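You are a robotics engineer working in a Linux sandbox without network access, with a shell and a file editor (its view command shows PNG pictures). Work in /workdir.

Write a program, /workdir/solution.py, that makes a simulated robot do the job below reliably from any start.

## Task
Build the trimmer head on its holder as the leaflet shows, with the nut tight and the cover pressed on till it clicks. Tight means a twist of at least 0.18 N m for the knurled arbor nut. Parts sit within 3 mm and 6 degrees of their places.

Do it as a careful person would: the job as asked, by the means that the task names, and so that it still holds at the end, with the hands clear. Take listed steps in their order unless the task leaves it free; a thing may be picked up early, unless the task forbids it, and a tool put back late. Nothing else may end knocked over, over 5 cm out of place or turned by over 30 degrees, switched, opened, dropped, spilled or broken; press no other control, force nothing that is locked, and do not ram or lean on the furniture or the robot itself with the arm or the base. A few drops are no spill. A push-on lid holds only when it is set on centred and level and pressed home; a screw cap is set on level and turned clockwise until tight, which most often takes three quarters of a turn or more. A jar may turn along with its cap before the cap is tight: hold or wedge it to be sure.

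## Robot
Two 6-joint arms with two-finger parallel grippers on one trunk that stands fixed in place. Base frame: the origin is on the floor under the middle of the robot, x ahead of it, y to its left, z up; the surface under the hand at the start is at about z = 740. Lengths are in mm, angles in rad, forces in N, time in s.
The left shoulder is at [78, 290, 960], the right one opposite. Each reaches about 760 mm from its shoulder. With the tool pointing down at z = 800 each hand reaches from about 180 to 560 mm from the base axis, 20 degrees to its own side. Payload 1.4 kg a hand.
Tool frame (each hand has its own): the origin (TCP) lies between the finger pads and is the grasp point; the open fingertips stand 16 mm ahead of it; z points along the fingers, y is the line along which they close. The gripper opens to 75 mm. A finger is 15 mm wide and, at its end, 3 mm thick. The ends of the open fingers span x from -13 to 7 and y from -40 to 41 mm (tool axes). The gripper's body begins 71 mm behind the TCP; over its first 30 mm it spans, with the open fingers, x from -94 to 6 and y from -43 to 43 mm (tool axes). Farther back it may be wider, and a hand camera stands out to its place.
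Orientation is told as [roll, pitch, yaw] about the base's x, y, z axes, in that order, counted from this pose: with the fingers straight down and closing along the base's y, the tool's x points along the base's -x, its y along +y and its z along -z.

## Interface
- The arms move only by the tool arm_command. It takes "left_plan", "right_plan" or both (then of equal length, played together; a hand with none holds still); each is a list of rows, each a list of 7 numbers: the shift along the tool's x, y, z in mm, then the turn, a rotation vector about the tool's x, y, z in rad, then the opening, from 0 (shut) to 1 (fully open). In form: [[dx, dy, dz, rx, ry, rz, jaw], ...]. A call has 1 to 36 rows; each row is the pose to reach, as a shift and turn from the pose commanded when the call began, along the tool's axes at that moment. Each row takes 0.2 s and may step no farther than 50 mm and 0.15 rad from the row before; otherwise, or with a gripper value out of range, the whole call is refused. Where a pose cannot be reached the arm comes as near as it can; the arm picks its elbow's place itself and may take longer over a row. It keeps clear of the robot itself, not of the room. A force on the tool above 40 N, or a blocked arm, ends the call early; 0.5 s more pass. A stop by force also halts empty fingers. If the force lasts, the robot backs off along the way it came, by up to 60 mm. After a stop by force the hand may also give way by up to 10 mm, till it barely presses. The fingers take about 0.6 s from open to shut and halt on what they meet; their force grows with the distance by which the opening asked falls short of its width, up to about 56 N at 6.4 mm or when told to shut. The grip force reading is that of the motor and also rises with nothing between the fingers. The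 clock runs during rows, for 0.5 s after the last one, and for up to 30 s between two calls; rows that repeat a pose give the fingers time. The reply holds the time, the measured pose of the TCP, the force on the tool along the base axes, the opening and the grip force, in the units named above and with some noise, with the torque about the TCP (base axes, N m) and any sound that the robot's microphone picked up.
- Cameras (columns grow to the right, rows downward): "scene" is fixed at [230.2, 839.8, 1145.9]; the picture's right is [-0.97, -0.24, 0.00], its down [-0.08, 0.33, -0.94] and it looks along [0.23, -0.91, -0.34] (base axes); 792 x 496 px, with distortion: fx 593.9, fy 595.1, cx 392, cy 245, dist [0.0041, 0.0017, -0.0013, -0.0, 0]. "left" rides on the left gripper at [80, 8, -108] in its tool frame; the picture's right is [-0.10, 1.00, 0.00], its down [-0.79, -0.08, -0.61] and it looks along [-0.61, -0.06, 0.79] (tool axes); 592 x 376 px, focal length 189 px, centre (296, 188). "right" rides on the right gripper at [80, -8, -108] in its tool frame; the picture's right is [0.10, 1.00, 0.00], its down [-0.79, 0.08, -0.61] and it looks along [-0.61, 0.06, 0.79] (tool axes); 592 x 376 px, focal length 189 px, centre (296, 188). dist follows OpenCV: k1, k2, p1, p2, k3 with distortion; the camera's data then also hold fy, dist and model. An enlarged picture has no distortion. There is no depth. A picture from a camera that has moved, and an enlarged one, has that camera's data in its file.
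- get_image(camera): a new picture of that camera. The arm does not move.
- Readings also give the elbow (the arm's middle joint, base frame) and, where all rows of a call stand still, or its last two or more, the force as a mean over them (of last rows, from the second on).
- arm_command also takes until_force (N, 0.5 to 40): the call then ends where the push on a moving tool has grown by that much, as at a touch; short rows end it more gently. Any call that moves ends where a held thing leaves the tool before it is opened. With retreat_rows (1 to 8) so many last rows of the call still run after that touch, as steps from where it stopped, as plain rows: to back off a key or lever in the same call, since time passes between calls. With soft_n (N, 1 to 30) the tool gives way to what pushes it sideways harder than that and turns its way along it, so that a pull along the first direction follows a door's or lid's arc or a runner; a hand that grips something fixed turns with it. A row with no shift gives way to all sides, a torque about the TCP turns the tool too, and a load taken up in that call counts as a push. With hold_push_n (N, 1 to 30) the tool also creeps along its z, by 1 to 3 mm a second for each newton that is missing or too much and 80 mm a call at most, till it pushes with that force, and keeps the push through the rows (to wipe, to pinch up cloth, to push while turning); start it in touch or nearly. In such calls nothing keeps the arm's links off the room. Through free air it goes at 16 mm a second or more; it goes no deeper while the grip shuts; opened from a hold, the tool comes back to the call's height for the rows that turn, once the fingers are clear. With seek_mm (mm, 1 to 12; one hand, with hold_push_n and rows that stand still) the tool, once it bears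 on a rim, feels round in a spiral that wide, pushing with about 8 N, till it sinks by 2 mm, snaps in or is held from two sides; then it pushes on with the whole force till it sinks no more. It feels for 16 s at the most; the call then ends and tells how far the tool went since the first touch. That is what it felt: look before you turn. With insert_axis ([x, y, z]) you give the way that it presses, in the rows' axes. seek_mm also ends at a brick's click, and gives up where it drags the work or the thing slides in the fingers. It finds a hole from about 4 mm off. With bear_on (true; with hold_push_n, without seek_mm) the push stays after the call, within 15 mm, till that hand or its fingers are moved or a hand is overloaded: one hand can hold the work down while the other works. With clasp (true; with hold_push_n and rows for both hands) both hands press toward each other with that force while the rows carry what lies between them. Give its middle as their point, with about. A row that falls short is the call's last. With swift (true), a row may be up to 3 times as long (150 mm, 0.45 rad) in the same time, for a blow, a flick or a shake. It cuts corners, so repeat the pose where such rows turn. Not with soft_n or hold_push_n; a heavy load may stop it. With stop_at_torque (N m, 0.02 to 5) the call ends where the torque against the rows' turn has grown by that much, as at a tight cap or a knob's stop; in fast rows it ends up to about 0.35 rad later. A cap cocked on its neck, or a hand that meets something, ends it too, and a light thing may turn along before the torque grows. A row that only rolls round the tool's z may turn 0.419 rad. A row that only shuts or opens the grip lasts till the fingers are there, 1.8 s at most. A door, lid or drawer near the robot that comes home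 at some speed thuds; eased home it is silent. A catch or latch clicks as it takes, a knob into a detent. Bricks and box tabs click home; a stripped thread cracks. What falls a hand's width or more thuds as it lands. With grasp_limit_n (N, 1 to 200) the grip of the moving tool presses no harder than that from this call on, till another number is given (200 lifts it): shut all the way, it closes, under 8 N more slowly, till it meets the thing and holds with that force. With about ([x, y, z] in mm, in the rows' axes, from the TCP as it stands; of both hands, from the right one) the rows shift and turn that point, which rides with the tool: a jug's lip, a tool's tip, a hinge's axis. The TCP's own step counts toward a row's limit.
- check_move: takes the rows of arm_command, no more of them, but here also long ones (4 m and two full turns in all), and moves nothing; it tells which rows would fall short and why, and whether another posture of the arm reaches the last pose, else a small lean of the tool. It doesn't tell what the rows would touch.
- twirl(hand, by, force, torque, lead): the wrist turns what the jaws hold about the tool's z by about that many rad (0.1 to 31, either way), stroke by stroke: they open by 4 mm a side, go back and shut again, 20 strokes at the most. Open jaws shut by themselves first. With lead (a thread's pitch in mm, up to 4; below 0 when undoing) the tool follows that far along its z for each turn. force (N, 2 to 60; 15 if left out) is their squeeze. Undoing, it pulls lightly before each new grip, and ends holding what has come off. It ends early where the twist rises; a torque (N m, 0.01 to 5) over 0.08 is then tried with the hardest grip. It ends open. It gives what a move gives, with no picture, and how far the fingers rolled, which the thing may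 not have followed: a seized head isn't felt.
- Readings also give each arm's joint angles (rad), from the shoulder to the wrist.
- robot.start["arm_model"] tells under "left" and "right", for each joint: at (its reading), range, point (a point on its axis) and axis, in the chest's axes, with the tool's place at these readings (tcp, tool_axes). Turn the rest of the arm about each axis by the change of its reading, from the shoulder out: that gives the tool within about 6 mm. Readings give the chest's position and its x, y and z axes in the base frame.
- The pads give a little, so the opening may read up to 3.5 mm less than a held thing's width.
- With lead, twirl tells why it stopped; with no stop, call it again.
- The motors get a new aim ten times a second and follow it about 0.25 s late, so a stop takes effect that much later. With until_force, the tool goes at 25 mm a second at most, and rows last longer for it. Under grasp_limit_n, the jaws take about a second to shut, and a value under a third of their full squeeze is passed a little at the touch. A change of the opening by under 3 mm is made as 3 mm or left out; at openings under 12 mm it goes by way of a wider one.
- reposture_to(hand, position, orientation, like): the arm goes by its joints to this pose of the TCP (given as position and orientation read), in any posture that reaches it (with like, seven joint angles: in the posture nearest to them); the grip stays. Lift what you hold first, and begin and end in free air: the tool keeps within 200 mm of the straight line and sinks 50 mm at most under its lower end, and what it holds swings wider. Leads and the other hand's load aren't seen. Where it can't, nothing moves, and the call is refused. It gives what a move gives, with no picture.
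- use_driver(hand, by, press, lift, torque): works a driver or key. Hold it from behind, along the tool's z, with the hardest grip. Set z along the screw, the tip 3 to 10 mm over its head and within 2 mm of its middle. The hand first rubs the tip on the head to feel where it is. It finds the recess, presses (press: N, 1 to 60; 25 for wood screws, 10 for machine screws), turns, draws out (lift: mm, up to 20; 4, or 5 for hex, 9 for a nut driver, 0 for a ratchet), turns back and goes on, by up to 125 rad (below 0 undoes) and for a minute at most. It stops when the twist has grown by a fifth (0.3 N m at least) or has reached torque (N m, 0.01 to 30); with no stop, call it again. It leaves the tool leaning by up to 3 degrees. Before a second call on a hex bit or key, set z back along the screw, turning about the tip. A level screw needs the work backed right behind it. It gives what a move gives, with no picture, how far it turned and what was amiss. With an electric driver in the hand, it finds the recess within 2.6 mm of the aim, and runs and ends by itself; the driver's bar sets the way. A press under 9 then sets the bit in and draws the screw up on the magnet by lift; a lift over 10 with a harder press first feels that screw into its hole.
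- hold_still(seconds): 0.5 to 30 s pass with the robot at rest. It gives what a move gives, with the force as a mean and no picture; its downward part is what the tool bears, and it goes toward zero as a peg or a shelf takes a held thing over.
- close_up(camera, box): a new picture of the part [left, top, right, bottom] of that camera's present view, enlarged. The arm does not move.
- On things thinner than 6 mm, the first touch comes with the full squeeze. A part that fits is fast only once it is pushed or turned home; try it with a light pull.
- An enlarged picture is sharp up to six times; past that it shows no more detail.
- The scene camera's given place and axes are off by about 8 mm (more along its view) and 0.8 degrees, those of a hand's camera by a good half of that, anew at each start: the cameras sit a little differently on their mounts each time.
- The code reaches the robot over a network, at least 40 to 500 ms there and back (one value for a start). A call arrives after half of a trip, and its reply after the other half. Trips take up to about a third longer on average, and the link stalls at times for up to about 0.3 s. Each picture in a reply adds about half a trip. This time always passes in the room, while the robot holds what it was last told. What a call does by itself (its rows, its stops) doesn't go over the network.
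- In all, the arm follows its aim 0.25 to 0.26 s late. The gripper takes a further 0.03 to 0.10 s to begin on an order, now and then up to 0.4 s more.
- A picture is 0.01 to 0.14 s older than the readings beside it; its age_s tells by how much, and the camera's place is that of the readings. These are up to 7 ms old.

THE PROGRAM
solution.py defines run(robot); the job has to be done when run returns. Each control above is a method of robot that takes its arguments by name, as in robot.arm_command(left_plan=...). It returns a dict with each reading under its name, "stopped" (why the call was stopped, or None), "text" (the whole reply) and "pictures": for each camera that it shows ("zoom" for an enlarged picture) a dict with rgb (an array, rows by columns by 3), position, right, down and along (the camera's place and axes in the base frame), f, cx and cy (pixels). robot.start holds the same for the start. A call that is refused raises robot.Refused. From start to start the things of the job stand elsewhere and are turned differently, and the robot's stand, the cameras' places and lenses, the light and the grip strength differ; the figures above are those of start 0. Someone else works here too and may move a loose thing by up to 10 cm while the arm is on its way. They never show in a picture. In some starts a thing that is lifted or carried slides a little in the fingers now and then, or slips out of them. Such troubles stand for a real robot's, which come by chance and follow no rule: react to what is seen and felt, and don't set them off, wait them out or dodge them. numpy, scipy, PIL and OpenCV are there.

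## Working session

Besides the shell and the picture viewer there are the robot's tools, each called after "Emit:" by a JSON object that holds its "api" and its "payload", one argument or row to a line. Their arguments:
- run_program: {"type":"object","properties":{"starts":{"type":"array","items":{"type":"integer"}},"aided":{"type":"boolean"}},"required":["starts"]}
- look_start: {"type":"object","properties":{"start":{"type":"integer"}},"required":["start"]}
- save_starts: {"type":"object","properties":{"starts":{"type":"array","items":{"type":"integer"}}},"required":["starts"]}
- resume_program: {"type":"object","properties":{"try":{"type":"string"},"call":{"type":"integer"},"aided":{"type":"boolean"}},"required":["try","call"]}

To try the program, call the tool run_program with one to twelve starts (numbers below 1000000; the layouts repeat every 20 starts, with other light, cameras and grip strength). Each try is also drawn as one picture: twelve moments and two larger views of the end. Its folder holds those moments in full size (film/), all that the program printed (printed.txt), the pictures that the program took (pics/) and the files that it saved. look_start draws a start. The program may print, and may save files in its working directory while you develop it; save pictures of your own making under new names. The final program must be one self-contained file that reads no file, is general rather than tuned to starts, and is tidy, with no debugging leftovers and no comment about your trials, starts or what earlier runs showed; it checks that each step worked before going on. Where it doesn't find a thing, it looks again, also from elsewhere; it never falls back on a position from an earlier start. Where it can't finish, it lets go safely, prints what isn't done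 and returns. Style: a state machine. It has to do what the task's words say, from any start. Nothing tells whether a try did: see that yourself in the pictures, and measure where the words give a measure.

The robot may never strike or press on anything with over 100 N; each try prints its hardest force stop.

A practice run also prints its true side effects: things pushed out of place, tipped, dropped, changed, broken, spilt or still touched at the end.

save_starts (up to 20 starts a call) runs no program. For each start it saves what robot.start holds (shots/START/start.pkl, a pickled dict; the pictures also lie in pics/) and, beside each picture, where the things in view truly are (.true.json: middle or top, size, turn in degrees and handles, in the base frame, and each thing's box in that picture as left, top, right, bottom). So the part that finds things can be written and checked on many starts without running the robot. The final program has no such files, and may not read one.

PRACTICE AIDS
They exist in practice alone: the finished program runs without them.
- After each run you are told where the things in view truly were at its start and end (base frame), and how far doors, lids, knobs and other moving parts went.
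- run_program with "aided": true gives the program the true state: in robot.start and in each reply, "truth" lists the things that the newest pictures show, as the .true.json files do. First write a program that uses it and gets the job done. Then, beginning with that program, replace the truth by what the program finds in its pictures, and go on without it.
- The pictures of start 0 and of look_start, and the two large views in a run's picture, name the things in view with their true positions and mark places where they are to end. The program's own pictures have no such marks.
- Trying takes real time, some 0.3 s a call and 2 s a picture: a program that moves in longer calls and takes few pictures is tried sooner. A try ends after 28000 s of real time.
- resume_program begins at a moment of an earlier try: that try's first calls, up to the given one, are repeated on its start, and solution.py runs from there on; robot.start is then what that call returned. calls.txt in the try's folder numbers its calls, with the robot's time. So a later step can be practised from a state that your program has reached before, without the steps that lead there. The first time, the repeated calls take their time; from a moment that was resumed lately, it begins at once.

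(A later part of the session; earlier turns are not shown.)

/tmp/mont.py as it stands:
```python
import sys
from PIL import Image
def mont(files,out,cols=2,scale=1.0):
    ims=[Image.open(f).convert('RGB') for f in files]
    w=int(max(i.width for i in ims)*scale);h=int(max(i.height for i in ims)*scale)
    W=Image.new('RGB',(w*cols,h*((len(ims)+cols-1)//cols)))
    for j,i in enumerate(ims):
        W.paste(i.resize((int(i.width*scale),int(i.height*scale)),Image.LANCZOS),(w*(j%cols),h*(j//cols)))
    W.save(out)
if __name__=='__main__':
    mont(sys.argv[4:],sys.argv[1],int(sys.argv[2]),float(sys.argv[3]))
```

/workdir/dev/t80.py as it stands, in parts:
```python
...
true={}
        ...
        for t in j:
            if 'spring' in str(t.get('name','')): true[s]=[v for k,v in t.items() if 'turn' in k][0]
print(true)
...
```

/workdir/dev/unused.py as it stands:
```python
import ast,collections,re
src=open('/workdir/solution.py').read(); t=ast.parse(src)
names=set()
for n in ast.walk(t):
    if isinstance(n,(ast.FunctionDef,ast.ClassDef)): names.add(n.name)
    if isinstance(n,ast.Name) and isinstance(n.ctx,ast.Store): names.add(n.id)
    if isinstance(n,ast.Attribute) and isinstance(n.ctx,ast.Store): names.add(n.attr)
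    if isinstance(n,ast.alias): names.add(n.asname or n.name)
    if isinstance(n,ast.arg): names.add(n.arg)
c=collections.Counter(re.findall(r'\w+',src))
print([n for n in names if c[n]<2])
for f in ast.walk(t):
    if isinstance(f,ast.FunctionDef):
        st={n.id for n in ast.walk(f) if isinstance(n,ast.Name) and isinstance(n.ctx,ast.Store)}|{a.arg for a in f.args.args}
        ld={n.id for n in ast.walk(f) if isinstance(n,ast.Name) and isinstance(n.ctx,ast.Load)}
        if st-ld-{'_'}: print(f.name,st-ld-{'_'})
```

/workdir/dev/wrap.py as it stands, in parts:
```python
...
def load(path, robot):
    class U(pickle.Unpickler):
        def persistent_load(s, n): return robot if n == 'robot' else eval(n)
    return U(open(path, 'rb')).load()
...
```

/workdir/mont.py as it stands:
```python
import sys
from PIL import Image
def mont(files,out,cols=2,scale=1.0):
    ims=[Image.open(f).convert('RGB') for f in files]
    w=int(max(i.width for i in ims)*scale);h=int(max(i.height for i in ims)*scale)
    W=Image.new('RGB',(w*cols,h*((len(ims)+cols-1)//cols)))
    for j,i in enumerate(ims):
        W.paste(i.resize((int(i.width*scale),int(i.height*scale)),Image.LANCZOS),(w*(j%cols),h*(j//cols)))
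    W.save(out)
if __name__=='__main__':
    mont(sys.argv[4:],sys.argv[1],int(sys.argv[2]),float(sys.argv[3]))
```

```bash
cd /workdir && python - <<'E'
import json,glob
j=json.load(open(glob.glob('/workdir/shots/7/pics/*scene.true.json')[0])); print(str(j)[:400])
E
sed -i "s/if 'turn' in k/if 'turn' in k or 'yaw' in k/" dev/t80.py; python dev/t80.py
```

```text
{'time_s': 0.0, 'things': [{'name': 'guard cup', 'centre': [473.0, 126.0, 746.0], 'size': [56.0, 56.0, 13.0], 'yaw': -117.0, 'tilt': 0, 'foot_top_z': [740.0, 753.0], 'box': [341, 370, 390, 403]}, {'name': 'spool housing', 'centre': [584.0, 273.0, 759.0], 'size': [96.0, 96.0, 38.0], 'yaw': -100.0, 'tilt': 0, 'foot_top_z': [740.0, 778.0], 'box': [151, 377, 253, 459]}, {'name': 'line eyelet', 'centre
{0: -92.0, 1: -71.0, 2: -84.0, 3: -123.0, 4: -58.0, 5: -92.0, 6: -90.0, 7: -113.0, 8: -59.0, 9: -115.0, 10: -104.0, 11: -117.0, 12: -66.0, 13: -55.0, 14: -91.0, 15: -52.0, 16: -120.0, 17: -99.0, 18: -118.0, 19: -118.0}
84
ns/030_start45 scene -1.0 hand [(-90.0, 121.7), (-43.0, 121.0), (136.0, 115.6), (-141.0, 86.6)]
ns/030_start46 scene 0.0 hand [(86.0, 161.6), (-49.0, 150.4), (43.0, 149.2), (-91.0, 146.9)]
ns/030_start47 scene -17.0 hand [(-151.0, 135.2), (-106.0, 123.4), (71.0, 121.2), (-65.0, 109.2)]
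ns/030_start49 scene 26.0 hand [(-20.0, 160.6), (27.0, 155.7), (-60.0, 150.5), (-109.0, 132.2)]
ns/030_start50 scene -31.0 hand [(151.0, 156.1), (-166.0, 154.4), (-73.0, 152.9), (105.0, 148.4)]
ns/030_start51 scene 157.0 hand [(-27.0, 145.8), (-161.0, 129.6), (-115.0, 129.4), (155.0, 120.6)]
ns/030_start52 scene 62.0 hand [(-30.0, 152.6), (17.0, 152.2), (-114.0, 138.3), (-163.0, 128.0)]
ns/030_start53 scene 53.0 hand [(48.0, 146.1), (-1.0, 142.6), (-176.0, 121.3), (143.0, 116.6)]
ns/030_start54 scene -43.0 hand [(1.0, 156.0), (-133.0, 150.4), (-175.0, 148.4), (-87.0, 139.3)]
ns/031_start43 scene -100.0 hand [(34.0, 154.6), (83.0, 153.3), (-51.0, 138.7), (-97.0, 134.9)]
ns/031_start48 scene -171.0 hand [(-39.0, 119.9), (12.0, 111.1), (-171.0, 103.4), (-129.0, 100.8)]
ns/031_start55 scene 54.0 hand [(-84.0, 118.5), (11.0, 115.5), (-35.0, 115.3), (-121.0, 105.7)]
ns/031_start57 scene -36.0 hand [(54.0, 147.5), (-83.0, 140.9), (-121.0, 136.9), (94.0, 133.2)]
ns/031_start58 scene -61.0 hand [(26.0, 108.3), (-58.0, 107.2), (-153.0, 103.8), (-103.0, 102.8)]
ns/031_start60 scene 45.0 hand [(41.0, 108.7), (-89.0, 107.3), (-40.0, 106.9), (86.0, 82.4)]
ns/031_start74 scene 2.0 hand [(4.0, 109.1), (-43.0, 100.5), (89.0, 95.6), (-90.0, 94.5)]
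ns/031_start75 scene 51.0 hand [(-40.0, 137.7), (-85.0, 134.1), (92.0, 124.1), (-130.0, 123.7)]
s/033_start101 scene 48.0 hand [(-109.0, 128.5), (-66.0, 123.4), (69.0, 121.4), (-21.0, 118.6)]
s/033_start102 scene -47.0 hand [(-3.0, 117.6), (-46.0, 115.8), (-87.0, 109.0), (-163.0, 98.4)]
s/033_start103 scene -35.0 hand [(57.0, 130.1), (10.0, 126.4), (-37.0, 125.5), (116.0, 122.7)]
s/033_start104 scene -34.0 hand [(-36.0, 140.2), (76.0, 133.6), (31.0, 129.8), (-77.0, 129.8)]
s/033_start105 scene -42.0 hand [(-65.0, 130.2), (-17.0, 124.7), (22.0, 124.0), (65.0, 110.9)]
s/033_start106 scene 46.0 hand [(-40.0, 133.2), (66.0, 128.2), (-135.0, 121.9), (-92.0, 118.9)]
s/033_start107 scene 0.0 hand [(-67.0, 125.2), (-1.0, 117.1), (-110.0, 113.8), (38.0, 107.9)]
s/033_start109 scene -21.0 hand [(-46.0, 125.3), (-1.0, 123.5), (67.0, 114.6), (-85.0, 112.2)]
s/033_start112 scene 4.0 hand [(-65.0, 122.5), (-16.0, 119.0), (-110.0, 117.3), (158.0, 114.3)]
s/033_start113 scene 10.0 hand [(-108.0, 123.7), (6.0, 120.5), (48.0, 117.9), (-165.0, 111.5)]
s/033_start114 scene 95.0 hand [(27.0, 121.5), (-19.0, 120.7), (-62.0, 117.6), (-107.0, 114.4)]
s/033_start115 scene 51.0 hand [(-63.0, 138.0), (-109.0, 123.9), (143.0, 122.1), (-148.0, 120.3)]
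s/034_start103 scene 53.0 hand [(163.0, 129.1), (54.0, 127.7), (-150.0, 124.4), (-77.0, 123.1)]
s/034_start104 scene -9.0 hand [(-34.0, 136.8), (14.0, 133.8), (-78.0, 130.9), (-120.0, 107.2)]
s/034_start120 scene 4.0 hand [(46.0, 129.7), (-85.0, 118.6), (92.0, 113.1), (-40.0, 112.5)]
s/034_start128 scene -9.0 hand [(10.0, 131.9), (-36.0, 124.5), (-100.0, 117.7), (-170.0, 107.8)]
s/034_start130 scene -28.0 hand [(15.0, 115.7), (-50.0, 108.9), (62.0, 104.1), (130.0, 94.2)]
s/034_start131 scene 27.0 hand [(-86.0, 115.0), (65.0, 103.8), (-180.0, 100.1), (-44.0, 89.6)]
s/034_start136 scene -16.0 hand [(-42.0, 128.3), (-147.0, 123.5), (-99.0, 113.4), (162.0, 111.0)]
s/034_start137 scene -16.0 hand [(70.0, 100.0), (-61.0, 97.7), (29.0, 89.6), (166.0, 89.1)]
s/034_start138 scene -34.0 hand [(7.0, 126.6), (-60.0, 119.3), (81.0, 114.6), (-100.0, 110.6)]
s/034_start139 scene 47.0 hand [(-15.0, 125.8), (20.0, 120.9), (89.0, 118.4), (-62.0, 113.5)]
s/034_start154 scene 84.0 hand [(-49.0, 120.0), (-93.0, 108.6), (-145.0, 107.1), (156.0, 104.0)]
s/034_start155 scene 8.0 hand [(-15.0, 128.6), (-63.0, 124.4), (68.0, 119.8), (-122.0, 118.0)]
s/036_start200 scene -42.0 hand [(-17.0, 128.3), (-65.0, 126.5), (94.0, 122.1), (-106.0, 107.3)]
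s/036_start201 scene -22.0 hand [(-136.0, 119.5), (43.0, 118.3), (-25.0, 111.6), (117.0, 111.5)]
s/036_start203 scene 30.0 hand [(33.0, 146.2), (-58.0, 139.5), (134.0, 130.7), (-127.0, 126.0)]
s/036_start206 scene -27.0 hand [(-67.0, 139.1), (17.0, 135.1), (86.0, 128.7), (-164.0, 118.6)]
s/036_start210 scene -5.0 hand [(17.0, 145.3), (64.0, 141.9), (-94.0, 138.1), (-49.0, 133.8)]
s/036_start214 scene -43.0 hand [(2.0, 115.6), (-44.0, 110.6), (-156.0, 98.4), (113.0, 96.5)]
s/036_start215 scene 30.0 hand [(-13.0, 138.5), (-110.0, 131.8), (-61.0, 131.7), (91.0, 124.8)]
s/036_start216 scene -18.0 hand [(28.0, 133.5), (-18.0, 126.6), (-65.0, 124.2), (159.0, 113.2)]
s/036_start219 scene 25.0 hand [(-41.0, 112.9), (20.0, 110.9), (88.0, 106.1), (-158.0, 86.8)]
s/037_start200 scene 68.0 hand [(-40.0, 136.8), (-86.0, 113.0), (92.0, 112.7), (-179.0, 108.9)]
s/037_start218 scene 125.0 hand [(81.0, 98.5), (149.0, 95.8), (-101.0, 91.0), (-144.0, 88.2)]
s/037_start222 scene -51.0 hand [(56.0, 133.6), (-58.0, 127.4), (-98.0, 123.3), (-138.0, 107.8)]
s/037_start224 scene 53.0 hand [(47.0, 141.5), (-12.0, 138.7), (-62.0, 137.4), (-127.0, 111.6)]
s/037_start225 scene 0.0 hand [(-27.0, 129.8), (-70.0, 128.6), (-112.0, 128.1), (88.0, 121.8)]
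s/037_start227 scene 2.0 hand [(46.0, 133.0), (-85.0, 130.3), (-135.0, 118.8), (135.0, 110.7)]
s/037_start229 scene 48.0 hand [(178.0, 124.3), (2.0, 119.3), (45.0, 116.7), (-134.0, 115.8)]
s/037_start232 scene 135.0 hand [(-68.0, 96.0), (-2.0, 95.9), (-112.0, 94.9), (41.0, 84.9)]
s/037_start233 scene 33.0 hand [(3.0, 142.3), (-58.0, 137.6), (-105.0, 135.9), (75.0, 120.5)]
s/037_start237 scene 31.0 hand [(10.0, 125.9), (-64.0, 120.0), (69.0, 117.9), (-103.0, 116.7)]
s/037_start238 scene 31.0 hand [(-13.0, 117.8), (-81.0, 116.1), (-126.0, 106.3), (26.0, 100.9)]
s/037_start239 scene -37.0 hand [(-128.0, 81.6), (4.0, 70.2), (75.0, 67.5), (-170.0, 64.6)]
s/038_start301 scene -42.0 hand [(-87.0, 109.0), (-44.0, 100.8), (65.0, 100.4), (2.0, 97.1)]
s/038_start303 scene 30.0 hand [(-16.0, 128.3), (-64.0, 115.9), (31.0, 114.3), (-102.0, 107.4)]
s/038_start306 scene -22.0 hand [(-26.0, 127.7), (-137.0, 126.5), (-65.0, 125.9), (43.0, 125.4)]
s/038_start308 scene -49.0 hand [(34.0, 125.4), (-50.0, 118.9), (-92.0, 116.5), (83.0, 105.3)]
s/038_start309 scene 161.0 hand [(-22.0, 134.2), (-152.0, 122.0), (-83.0, 120.2), (132.0, 106.9)]
s/038_start310 scene 171.0 hand [(-12.0, 132.0), (-79.0, 122.6), (82.0, 118.4), (-117.0, 117.4)]
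s/038_start311 scene 28.0 hand [(-15.0, 137.1), (-64.0, 135.6), (-107.0, 111.6), (159.0, 107.9)]
s/038_start314 scene -42.0 hand [(5.0, 116.5), (-65.0, 111.1), (-109.0, 103.6), (-149.0, 101.6)]
s/038_start315 scene -36.0 hand [(10.0, 119.9), (46.0, 115.5), (-62.0, 112.0), (-123.0, 106.8)]
s/038_start316 scene 54.0 hand [(55.0, 124.7), (6.0, 119.2), (-42.0, 117.6), (-99.0, 104.4)]
s/038_start318 scene 27.0 hand [(4.0, 131.9), (-44.0, 126.1), (-84.0, 114.0), (72.0, 109.2)]
s/038_start319 scene -35.0 hand [(8.0, 124.3), (-41.0, 117.0), (-74.0, 109.5), (-126.0, 106.1)]
/040_start1000 scene -41.0 hand [(-18.0, 134.4), (-62.0, 125.8), (-104.0, 122.0), (116.0, 119.2)]
/040_start3004 scene 172.0 hand [(-142.0, 116.3), (-58.0, 113.2), (14.0, 108.4), (107.0, 104.7)]
/040_start6012 scene 41.0 hand [(-24.0, 114.6), (17.0, 114.0), (85.0, 105.4), (-118.0, 103.9)]
050_start27007 scene -1.0 hand [(-134.0, 150.3), (-4.0, 148.4), (155.0, 129.7), (-90.0, 103.7)]
050_start28008 scene 57.0 hand [(-38.0, 142.1), (11.0, 141.4), (-104.0, 127.1), (-146.0, 119.8)]
050_start31011 scene 69.0 hand [(-42.0, 133.8), (-159.0, 119.9), (156.0, 119.2), (-110.0, 112.1)]
/050_start6012 scene -2.0 hand [(-28.0, 111.9), (64.0, 108.1), (-115.0, 101.7), (-70.0, 101.3)]
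```

```bash
cd /workdir && ls && cmp solution.py dev/final_049.py && wc -l solution.py && grep -n "def is_upright_over_seat" -A32 src/70_job.py
```

```text
__pycache__
build.sh
dev
mont.py
pics
runs
shots
show.sh
solution.py
src
src_030
src_032
src_034
src_036
src_038
src_039
src_048
start0
tbuild.sh
1897 solution.py
207:    def is_upright_over_seat(self):
208-        part = self.part
209-        twist = wrap(heading(part.pose) - heading(self.seat_of(part)), np.pi) * part.kind.keyed
210-        return self.miss() < 2.5 and tilt(part.pose) < 5 * DEG and abs(twist) < 5 * DEG
211-
212-    def is_home(self):
213-        return self.is_upright_over_seat() and abs(self.height() - self.part.kind.seat) < 2
214-
215-    def is_done(self):
216-        return self.is_home() and (self.fastened or self.part.kind not in (NUT, COVER))
217-
218-    def is_gripped(self):
219-        width = self.part.kind.grip_width
220-        widest = width if self.grasp.square else 2 * self.part.kind.radius
221-        return self.arm.opening == 0 and max(width / 2, width - 4) < self.arm.gap < widest + 4
222-
223-    def squaring(self):
224-        """By how much the closing fingers turn the part."""
225-        if self.part.kind is EYELET and self.grasp.square:
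226-            return wrap(self.grasp.yaw - np.pi / 2 - heading(self.part.pose), np.pi)
227-        return 0.0
228-
229-    def freedom(self):
230-        """How the part's pose may vary for each mm that it slides; the fingers keep an eyelet's flat faces square."""
231-        clamped = self.part.kind is EYELET and self.grasp.square and self.arm.opening == 0
232-        return np.array((0.15, 1, 1, 1.5, 0.2, 0.2) if clamped else (1, 1, 1, 1.5, 1.5, 1.5))
233-
234-    def sight(self, marks):
235-        """Measure the part along with these things; tells whether it shows, if need be some way from where it was."""
236-        world, part = self.world, self.part
237-        before = world.belief.remember()
238-        for slide in (0.3, 4):
239-            world.belief.recall(before)
```

Emit:
{"api": "run_program", "payload": {
  "starts": [32012,33013,34014,35015,36016,37017,38018,39019,40003,41007,42008,43011]
}}

```text
start 32012: the program ran to its end; ended at 1120 s after 559 calls; force stops 0; side effects: none; picture: runs/051_start32012/film.png
truly, at the start (base frame, mm): guard cup middle [423.0, 150.0, 746.0], turned -117.0 degrees; spool housing middle [472.0, 309.0, 759.0], turned -85.0 degrees; line eyelet middle [493.0, 161.0, 751.0], turned -75.0 degrees; line eyelet middle [570.0, 178.0, 751.0], turned -58.0 degrees; spool spring middle [607.0, -111.0, 752.0], turned -66.0 degrees; wound spool middle [438.0, -234.0, 771.0], turned -115.0 degrees; knurled arbor nut middle [459.0, -115.0, 751.0], turned -76.0 degrees; spool cover middle [688.0, -281.0, 750.0], turned -126.0 degrees
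truly, at the end (base frame, mm): guard cup middle [549.0, 0.0, 784.0], turned -107.0 degrees; spool housing middle [550.0, 0.0, 810.0], turned -88.0 degrees; line eyelet middle [549.0, 45.0, 818.0], turned -88.0 degrees; line eyelet middle [551.0, -45.0, 818.0], turned -86.0 degrees; spool spring middle [549.0, 0.0, 823.0], turned -51.0 degrees; wound spool middle [549.0, -1.0, 831.0], turned -96.0 degrees; knurled arbor nut middle [550.0, 0.0, 806.0], turned -76.0 degrees; spool cover middle [550.0, 0.0, 833.0], turned -95.0 degrees
setback: the guard cup is not where it was seen
the trimmer head is built

start 33013: the program ran to its end; ended at 1232 s after 541 calls; force stops 0; side effects: none; picture: runs/051_start33013/film.png
truly, at the start (base frame, mm): guard cup middle [471.0, 180.0, 746.0], turned -96.0 degrees; spool housing middle [428.0, 303.0, 759.0], turned -113.0 degrees; line eyelet middle [455.0, 48.0, 751.0], turned -100.0 degrees; line eyelet middle [612.0, 107.0, 751.0], turned -97.0 degrees; spool spring middle [542.0, -175.0, 752.0], turned -55.0 degrees; wound spool middle [468.0, -269.0, 771.0], turned -87.0 degrees; knurled arbor nut middle [459.0, -51.0, 751.0], turned -72.0 degrees; spool cover middle [608.0, -303.0, 750.0], turned -119.0 degrees
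truly, at the end (base frame, mm): guard cup middle [550.0, 0.0, 784.0], turned -148.0 degrees; spool housing middle [550.0, 0.0, 810.0], turned -88.0 degrees; line eyelet middle [549.0, 45.0, 818.0], turned -88.0 degrees; line eyelet middle [552.0, -45.0, 818.0], turned -88.0 degrees; spool spring middle [549.0, 0.0, 823.0], turned -3.0 degrees; wound spool middle [550.0, 0.0, 831.0], turned -53.0 degrees; knurled arbor nut middle [550.0, 0.0, 806.0], turned -63.0 degrees; spool cover middle [550.0, 0.0, 833.0], turned -89.0 degrees
setback: stopped in row 4 (left hand): the held thing left the tool; the commanded pose is now the measured one
the trimmer head is built

start 34014: the program ran to its end; ended at 1070 s after 531 calls; force stops 0; side effects: none; picture: runs/051_start34014/film.png
truly, at the start (base frame, mm): guard cup middle [435.0, 71.0, 746.0], turned -95.0 degrees; spool housing middle [512.0, 280.0, 759.0], turned -104.0 degrees; line eyelet middle [613.0, 104.0, 751.0], turned -54.0 degrees; line eyelet middle [453.0, 125.0, 751.0], turned -111.0 degrees; spool spring middle [474.0, -133.0, 752.0], turned -91.0 degrees; wound spool middle [452.0, -297.0, 771.0], turned -84.0 degrees; knurled arbor nut middle [408.0, -65.0, 751.0], turned -109.0 degrees; spool cover middle [661.0, -278.0, 750.0], turned -74.0 degrees
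truly, at the end (base frame, mm): guard cup middle [551.0, -1.0, 784.0], turned -104.0 degrees; spool housing middle [550.0, 0.0, 810.0], turned -88.0 degrees; line eyelet middle [548.0, 45.0, 818.0], turned -88.0 degrees; line eyelet middle [551.0, -45.0, 818.0], turned -88.0 degrees; spool spring middle [550.0, -1.0, 823.0], turned -84.0 degrees; wound spool middle [549.0, -1.0, 831.0], turned -54.0 degrees; knurled arbor nut middle [550.0, 0.0, 806.0], turned -94.0 degrees; spool cover middle [550.0, 0.0, 833.0], turned -44.0 degrees
the trimmer head is built

start 35015: the program ran to its end; ended at 1062 s after 552 calls; force stops 0; side effects: none; picture: runs/051_start35015/film.png
truly, at the start (base frame, mm): guard cup middle [471.0, 155.0, 746.0], turned -63.0 degrees; spool housing middle [528.0, 281.0, 759.0], turned -49.0 degrees; line eyelet middle [633.0, 74.0, 751.0], turned -76.0 degrees; line eyelet middle [457.0, 47.0, 751.0], turned -124.0 degrees; spool spring middle [403.0, -60.0, 752.0], turned -52.0 degrees; wound spool middle [404.0, -249.0, 771.0], turned -52.0 degrees; knurled arbor nut middle [475.0, -124.0, 751.0], turned -87.0 degrees; spool cover middle [559.0, -286.0, 750.0], turned -78.0 degrees
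truly, at the end (base frame, mm): guard cup middle [549.0, 0.0, 784.0], turned -75.0 degrees; spool housing middle [550.0, 0.0, 810.0], turned -88.0 degrees; line eyelet middle [549.0, 45.0, 818.0], turned -88.0 degrees; line eyelet middle [552.0, -45.0, 818.0], turned -88.0 degrees; spool spring middle [549.0, -1.0, 823.0], turned -45.0 degrees; wound spool middle [550.0, 0.0, 831.0], turned -28.0 degrees; knurled arbor nut middle [550.0, 0.0, 806.0], turned -76.0 degrees; spool cover middle [550.0, 0.0, 833.0], turned -47.0 degrees
the trimmer head is built

start 36016: the program ran to its end; ended at 1159 s after 523 calls; force stops 0; side effects: none; picture: runs/051_start36016/film.png
truly, at the start (base frame, mm): guard cup middle [425.0, 69.0, 746.0], turned -124.0 degrees; spool housing middle [445.0, 237.0, 759.0], turned -84.0 degrees; line eyelet middle [566.0, 157.0, 751.0], turned -74.0 degrees; line eyelet middle [510.0, 121.0, 751.0], turned -60.0 degrees; spool spring middle [497.0, -144.0, 752.0], turned -120.0 degrees; wound spool middle [470.0, -282.0, 771.0], turned -74.0 degrees; knurled arbor nut middle [431.0, -60.0, 751.0], turned -126.0 degrees; spool cover middle [594.0, -339.0, 750.0], turned -97.0 degrees
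truly, at the end (base frame, mm): guard cup middle [550.0, 1.0, 784.0], turned -134.0 degrees; spool housing middle [550.0, 0.0, 810.0], turned -88.0 degrees; line eyelet middle [551.0, -45.0, 818.0], turned -88.0 degrees; line eyelet middle [548.0, 45.0, 818.0], turned -88.0 degrees; spool spring middle [550.0, 0.0, 823.0], turned -95.0 degrees; wound spool middle [550.0, 0.0, 831.0], turned -44.0 degrees; knurled arbor nut middle [550.0, 0.0, 806.0], turned -118.0 degrees; spool cover middle [550.0, 0.0, 833.0], turned -61.0 degrees
the trimmer head is built

start 37017: the program ran to its end; ended at 1142 s after 542 calls; force stops 0; side effects: none; picture: runs/051_start37017/film.png
truly, at the start (base frame, mm): guard cup middle [458.0, 147.0, 746.0], turned -72.0 degrees; spool housing middle [503.0, 304.0, 759.0], turned -50.0 degrees; line eyelet middle [431.0, 85.0, 751.0], turned -41.0 degrees; line eyelet middle [574.0, 122.0, 751.0], turned -79.0 degrees; spool spring middle [569.0, -116.0, 752.0], turned -99.0 degrees; wound spool middle [439.0, -229.0, 771.0], turned -125.0 degrees; knurled arbor nut middle [459.0, -124.0, 751.0], turned -101.0 degrees; spool cover middle [591.0, -338.0, 750.0], turned -107.0 degrees
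truly, at the end (base frame, mm): guard cup middle [550.0, -1.0, 784.0], turned -106.0 degrees; spool housing middle [550.0, 0.0, 810.0], turned -88.0 degrees; line eyelet middle [551.0, -45.0, 818.0], turned -88.0 degrees; line eyelet middle [549.0, 45.0, 818.0], turned -88.0 degrees; spool spring middle [550.0, 0.0, 823.0], turned -78.0 degrees; wound spool middle [549.0, -1.0, 831.0], turned -105.0 degrees; knurled arbor nut middle [550.0, 0.0, 806.0], turned -74.0 degrees; spool cover middle [550.0, 0.0, 833.0], turned -73.0 degrees
the trimmer head is built

start 38018: the program ran to its end; ended at 981 s after 539 calls; force stops 0; side effects: none; picture: runs/051_start38018/film.png
truly, at the start (base frame, mm): guard cup middle [469.0, 146.0, 746.0], turned -119.0 degrees; spool housing middle [565.0, 352.0, 759.0], turned -113.0 degrees; line eyelet middle [464.0, 58.0, 751.0], turned -105.0 degrees; line eyelet middle [541.0, 125.0, 751.0], turned -68.0 degrees; spool spring middle [512.0, -176.0, 752.0], turned -118.0 degrees; wound spool middle [450.0, -296.0, 771.0], turned -108.0 degrees; knurled arbor nut middle [408.0, -97.0, 751.0], turned -70.0 degrees; spool cover middle [624.0, -329.0, 750.0], turned -110.0 degrees
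truly, at the end (base frame, mm): guard cup middle [549.0, 0.0, 784.0], turned -101.0 degrees; spool housing middle [550.0, 0.0, 810.0], turned -88.0 degrees; line eyelet middle [552.0, -45.0, 818.0], turned -88.0 degrees; line eyelet middle [548.0, 45.0, 818.0], turned -88.0 degrees; spool spring middle [550.0, 0.0, 823.0], turned -81.0 degrees; wound spool middle [550.0, 0.0, 831.0], turned -72.0 degrees; knurled arbor nut middle [550.0, 0.0, 806.0], turned -40.0 degrees; spool cover middle [550.0, 0.0, 833.0], turned -74.0 degrees
setback: the arbor nut is not where it was seen
the trimmer head is built

start 39019: the program ran to its end; ended at 1194 s after 580 calls; force stops 0; side effects: none; picture: runs/051_start39019/film.png
truly, at the start (base frame, mm): guard cup middle [396.0, 69.0, 746.0], turned -97.0 degrees; spool housing middle [390.0, 273.0, 759.0], turned -64.0 degrees; line eyelet middle [499.0, 136.0, 751.0], turned -57.0 degrees; line eyelet middle [428.0, 15.0, 751.0], turned -94.0 degrees; spool spring middle [613.0, -156.0, 752.0], turned -118.0 degrees; wound spool middle [411.0, -254.0, 771.0], turned -97.0 degrees; knurled arbor nut middle [365.0, -112.0, 751.0], turned -67.0 degrees; spool cover middle [552.0, -278.0, 750.0], turned -108.0 degrees
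truly, at the end (base frame, mm): guard cup middle [549.0, 0.0, 784.0], turned -74.0 degrees; spool housing middle [550.0, 0.0, 810.0], turned -88.0 degrees; line eyelet middle [548.0, 45.0, 818.0], turned -88.0 degrees; line eyelet middle [551.0, -45.0, 818.0], turned -88.0 degrees; spool spring middle [549.0, 0.0, 823.0], turned -100.0 degrees; wound spool middle [549.0, -1.0, 831.0], turned -61.0 degrees; knurled arbor nut middle [550.0, 0.0, 806.0], turned -37.0 degrees; spool cover middle [550.0, 0.0, 833.0], turned -76.0 degrees
setback: stopped in row 3 (right hand): the held thing left the tool; the commanded pose is now the measured one
the trimmer head is built

start 40003: the program ran to its end; ended at 1114 s after 531 calls; force stops 0; side effects: none; picture: runs/051_start40003/film.png
truly, at the start (base frame, mm): guard cup middle [376.0, 86.0, 746.0], turned -98.0 degrees; spool housing middle [492.0, 308.0, 759.0], turned -92.0 degrees; line eyelet middle [481.0, 178.0, 751.0], turned -99.0 degrees; line eyelet middle [589.0, 141.0, 751.0], turned -68.0 degrees; spool spring middle [451.0, -39.0, 752.0], turned -123.0 degrees; wound spool middle [465.0, -288.0, 771.0], turned -110.0 degrees; knurled arbor nut middle [391.0, -112.0, 751.0], turned -121.0 degrees; spool cover middle [613.0, -312.0, 750.0], turned -62.0 degrees
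truly, at the end (base frame, mm): guard cup middle [550.0, 0.0, 784.0], turned -115.0 degrees; spool housing middle [550.0, 0.0, 810.0], turned -88.0 degrees; line eyelet middle [548.0, 45.0, 818.0], turned -88.0 degrees; spool spring middle [550.0, 0.0, 823.0], turned -115.0 degrees; wound spool middle [550.0, -1.0, 831.0], turned -72.0 degrees; knurled arbor nut middle [550.0, 0.0, 806.0], turned -132.0 degrees; spool cover middle [550.0, 0.0, 833.0], turned -32.0 degrees
the trimmer head is built

start 41007: the program ran to its end; ended at 1213 s after 607 calls; force stops 0; side effects: none; picture: runs/051_start41007/film.png
truly, at the start (base frame, mm): guard cup middle [473.0, 126.0, 746.0], turned -117.0 degrees; spool housing middle [584.0, 273.0, 759.0], turned -100.0 degrees; line eyelet middle [512.0, 194.0, 751.0], turned -65.0 degrees; line eyelet middle [596.0, 139.0, 751.0], turned -58.0 degrees; spool spring middle [495.0, -137.0, 752.0], turned -113.0 degrees; wound spool middle [428.0, -227.0, 771.0], turned -93.0 degrees; knurled arbor nut middle [413.0, -108.0, 751.0], turned -122.0 degrees; spool cover middle [600.0, -324.0, 750.0], turned -76.0 degrees
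truly, at the end (base frame, mm): guard cup middle [551.0, 0.0, 784.0], turned -135.0 degrees; spool housing middle [550.0, 0.0, 810.0], turned -88.0 degrees; line eyelet middle [551.0, -45.0, 818.0], turned -88.0 degrees; line eyelet middle [549.0, 45.0, 818.0], turned -88.0 degrees; spool spring middle [549.0, 0.0, 823.0], turned -54.0 degrees; wound spool middle [549.0, 0.0, 831.0], turned -69.0 degrees; knurled arbor nut middle [550.0, 0.0, 806.0], turned -73.0 degrees; spool cover middle [550.0, 0.0, 833.0], turned -42.0 degrees
setback: the fingers have not got the arbor nut
the trimmer head is built

start 42008: the program ran to its end; ended at 964 s after 527 calls; force stops 0; side effects: none; picture: runs/051_start42008/film.png
truly, at the start (base frame, mm): guard cup middle [347.0, 98.0, 746.0], turned -118.0 degrees; spool housing middle [401.0, 288.0, 759.0], turned -73.0 degrees; line eyelet middle [463.0, 178.0, 751.0], turned -112.0 degrees; line eyelet middle [531.0, 168.0, 751.0], turned -112.0 degrees; spool spring middle [454.0, -80.0, 752.0], turned -59.0 degrees; wound spool middle [437.0, -281.0, 771.0], turned -110.0 degrees; knurled arbor nut middle [394.0, -84.0, 751.0], turned -99.0 degrees; spool cover middle [602.0, -321.0, 750.0], turned -120.0 degrees
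truly, at the end (base frame, mm): guard cup middle [550.0, 0.0, 784.0], turned -140.0 degrees; spool housing middle [550.0, 0.0, 810.0], turned -89.0 degrees; line eyelet middle [551.0, -46.0, 818.0], turned -89.0 degrees; line eyelet middle [550.0, 44.0, 818.0], turned -90.0 degrees; spool spring middle [550.0, 0.0, 823.0], turned -66.0 degrees; wound spool middle [550.0, -1.0, 831.0], turned -71.0 degrees; knurled arbor nut middle [550.0, 0.0, 806.0], turned -69.0 degrees; spool cover middle [550.0, 0.0, 833.0], turned -84.0 degrees
the trimmer head is built

start 43011: the program ran to its end; ended at 1019 s after 523 calls; force stops 0; side effects: none; picture: runs/051_start43011/film.png
truly, at the start (base frame, mm): guard cup middle [372.0, 78.0, 746.0], turned -73.0 degrees; spool housing middle [441.0, 199.0, 759.0], turned -42.0 degrees; line eyelet middle [457.0, 96.0, 751.0], turned -101.0 degrees; line eyelet middle [560.0, 163.0, 751.0], turned -76.0 degrees; spool spring middle [598.0, -172.0, 752.0], turned -117.0 degrees; wound spool middle [441.0, -261.0, 771.0], turned -65.0 degrees; knurled arbor nut middle [342.0, -50.0, 751.0], turned -108.0 degrees; spool cover middle [704.0, -285.0, 750.0], turned -102.0 degrees
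truly, at the end (base frame, mm): guard cup middle [550.0, -1.0, 784.0], turned -73.0 degrees; spool housing middle [550.0, 0.0, 810.0], turned -88.0 degrees; line eyelet middle [552.0, -45.0, 818.0], turned -88.0 degrees; line eyelet middle [548.0, 45.0, 818.0], turned -88.0 degrees; wound spool middle [549.0, -1.0, 831.0], turned -41.0 degrees; knurled arbor nut middle [550.0, 0.0, 806.0], turned -131.0 degrees; spool cover middle [550.0, 0.0, 833.0], turned -72.0 degrees
the trimmer head is built
```

```bash
cd /workdir && cat dev/zs.py; for d in runs/051_start40003 runs/051_start43011; do ls $d; ls $d/pics | wc -l; ls $d/pics | tail -60 | tr '\n' ' '; echo; done; head -5 runs/051_start40003/calls.txt
```

```text
import sys,glob,subprocess
d=sys.argv[1]; calls=[l.split() for l in open(d+'/calls.txt')]
z=dict(zip([int(c[0]) for c in calls if c[-1]=='close_up'],sorted(glob.glob(d+'/pics/*zoom.png'),key=lambda f:int(f.split('/')[-1].split('_')[0]))))
fs=[f for k,f in z.items() if int(sys.argv[2])<=k<=int(sys.argv[3])]; print([k for k in z if int(sys.argv[2])<=k<=int(sys.argv[3])])
subprocess.run(['python','/workdir/mont.py','/tmp/m.png',sys.argv[4],sys.argv[5]]+fs)
calls.txt
film
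film.png
pics
printed.txt
solution.py
404
510_zoom.json 510_zoom.png 513_zoom.json 513_zoom.png 514_zoom.json 514_zoom.png 522_zoom.json 522_zoom.png 523_zoom.json 523_zoom.png 527_zoom.json 527_zoom.png 528_zoom.json 528_zoom.png 531_zoom.json 531_zoom.png 532_zoom.json 532_zoom.png 535_zoom.json 535_zoom.png 536_zoom.json 536_zoom.png 537_zoom.json 537_zoom.png 539_zoom.json 539_zoom.png 540_zoom.json 540_zoom.png 547_zoom.json 547_zoom.png 548_zoom.json 548_zoom.png 553_zoom.json 553_zoom.png 554_zoom.json 554_zoom.png 558_zoom.json 558_zoom.png 559_zoom.json 559_zoom.png 564_zoom.json 564_zoom.png 565_zoom.json 565_zoom.png 569_zoom.json 569_zoom.png 570_zoom.json 570_zoom.png 574_zoom.json 574_zoom.png 575_zoom.json 575_zoom.png 579_zoom.json 579_zoom.png 580_zoom.json 580_zoom.png 583_zoom.json 583_zoom.png 584_zoom.json 584_zoom.png 
calls.txt
film
film.png
pics
printed.txt
solution.py
410
511_zoom.json 511_zoom.png 514_zoom.json 514_zoom.png 515_zoom.json 515_zoom.png 516_zoom.json 516_zoom.png 518_zoom.json 518_zoom.png 521_zoom.json 521_zoom.png 522_zoom.json 522_zoom.png 523_zoom.json 523_zoom.png 525_zoom.json 525_zoom.png 526_zoom.json 526_zoom.png 533_zoom.json 533_zoom.png 534_zoom.json 534_zoom.png 538_zoom.json 538_zoom.png 539_zoom.json 539_zoom.png 544_zoom.json 544_zoom.png 545_zoom.json 545_zoom.png 546_zoom.json 546_zoom.png 547_zoom.json 547_zoom.png 552_zoom.json 552_zoom.png 553_zoom.json 553_zoom.png 557_zoom.json 557_zoom.png 558_zoom.json 558_zoom.png 562_zoom.json 562_zoom.png 563_zoom.json 563_zoom.png 567_zoom.json 567_zoom.png 568_zoom.json 568_zoom.png 571_zoom.json 571_zoom.png 572_zoom.json 572_zoom.png 573_zoom.json 573_zoom.png 574_zoom.json 574_zoom.png 
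1 1.3 s reposture_to
2 2.6 s reposture_to
3 2.9 s close_up
4 3.3 s close_up
5 3.8 s close_up
```

View /workdir/runs/051_start40003/film.png

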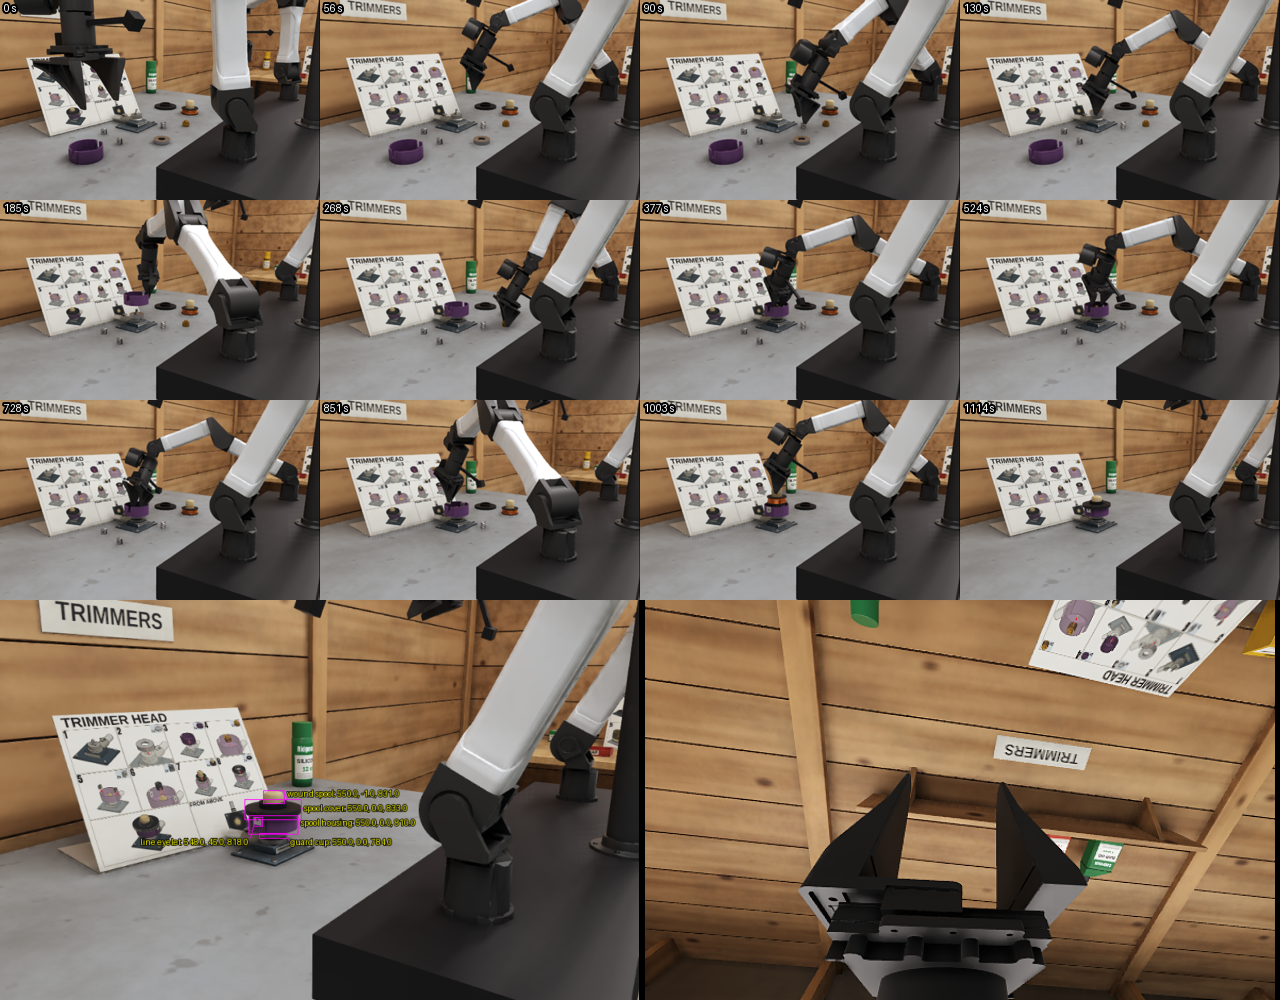

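```bash
cd /workdir && python dev/zs.py runs/051_start40003 440 470 6 0.35 && cp /tmp/m.png /tmp/m1.png && python dev/zs.py runs/051_start43011 425 458 6 0.35 && cp /tmp/m.png /tmp/m2.png
```

```text
[440, 441, 445, 446, 447, 449, 450, 456, 457, 460, 461, 468, 469]
[428, 429, 430, 432, 433, 439, 440, 443, 444, 449, 450, 453, 454]
```

View /tmp/m1.png

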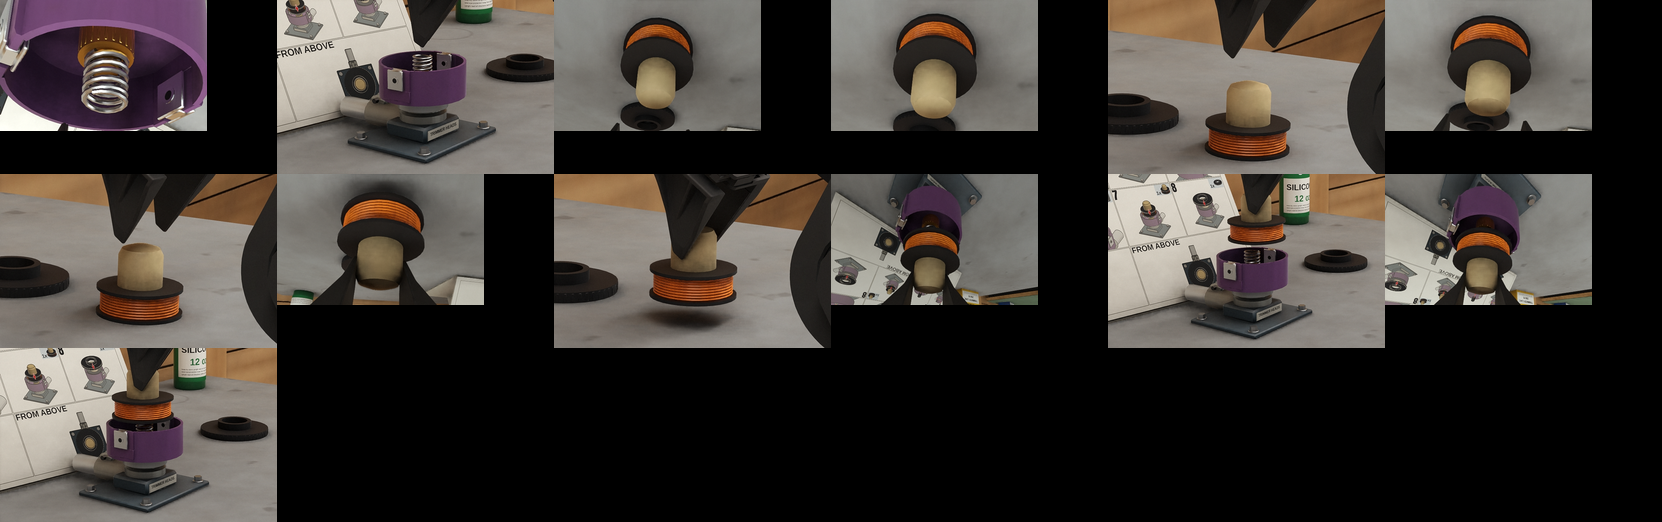

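View /tmp/m2.png

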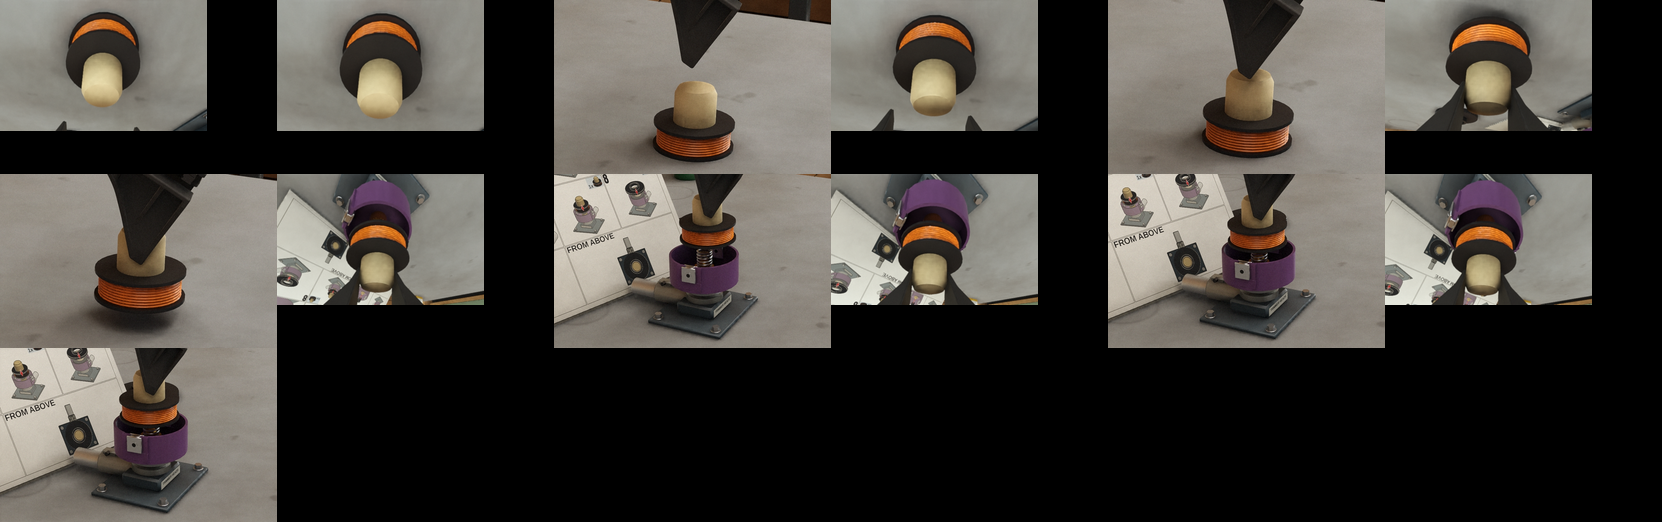

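```bash
cd /workdir && python dev/zs.py runs/051_start41007 100 140 7 0.3; cmp solution.py runs/051_start41007/solution.py && echo same; python dev/unused.py; awk 'length>120' solution.py | wc -l; grep -n -i -E "DEV|open\(|truth|pickle|imwrite|np\.save|np\.load|trial|debug" solution.py | head; grep -n "print(" solution.py
```

```text
[100, 101, 106, 107, 109, 110, 113, 114, 117, 118, 120, 121, 123, 124, 127, 128, 131, 132, 136, 137, 138, 140]
same
[]
0
1837:        print("setback:", reason)
1875:        print("not done:", ", ".join(part.kind.name for part in self.todo))
1882:        print("the trimmer head is built")
```

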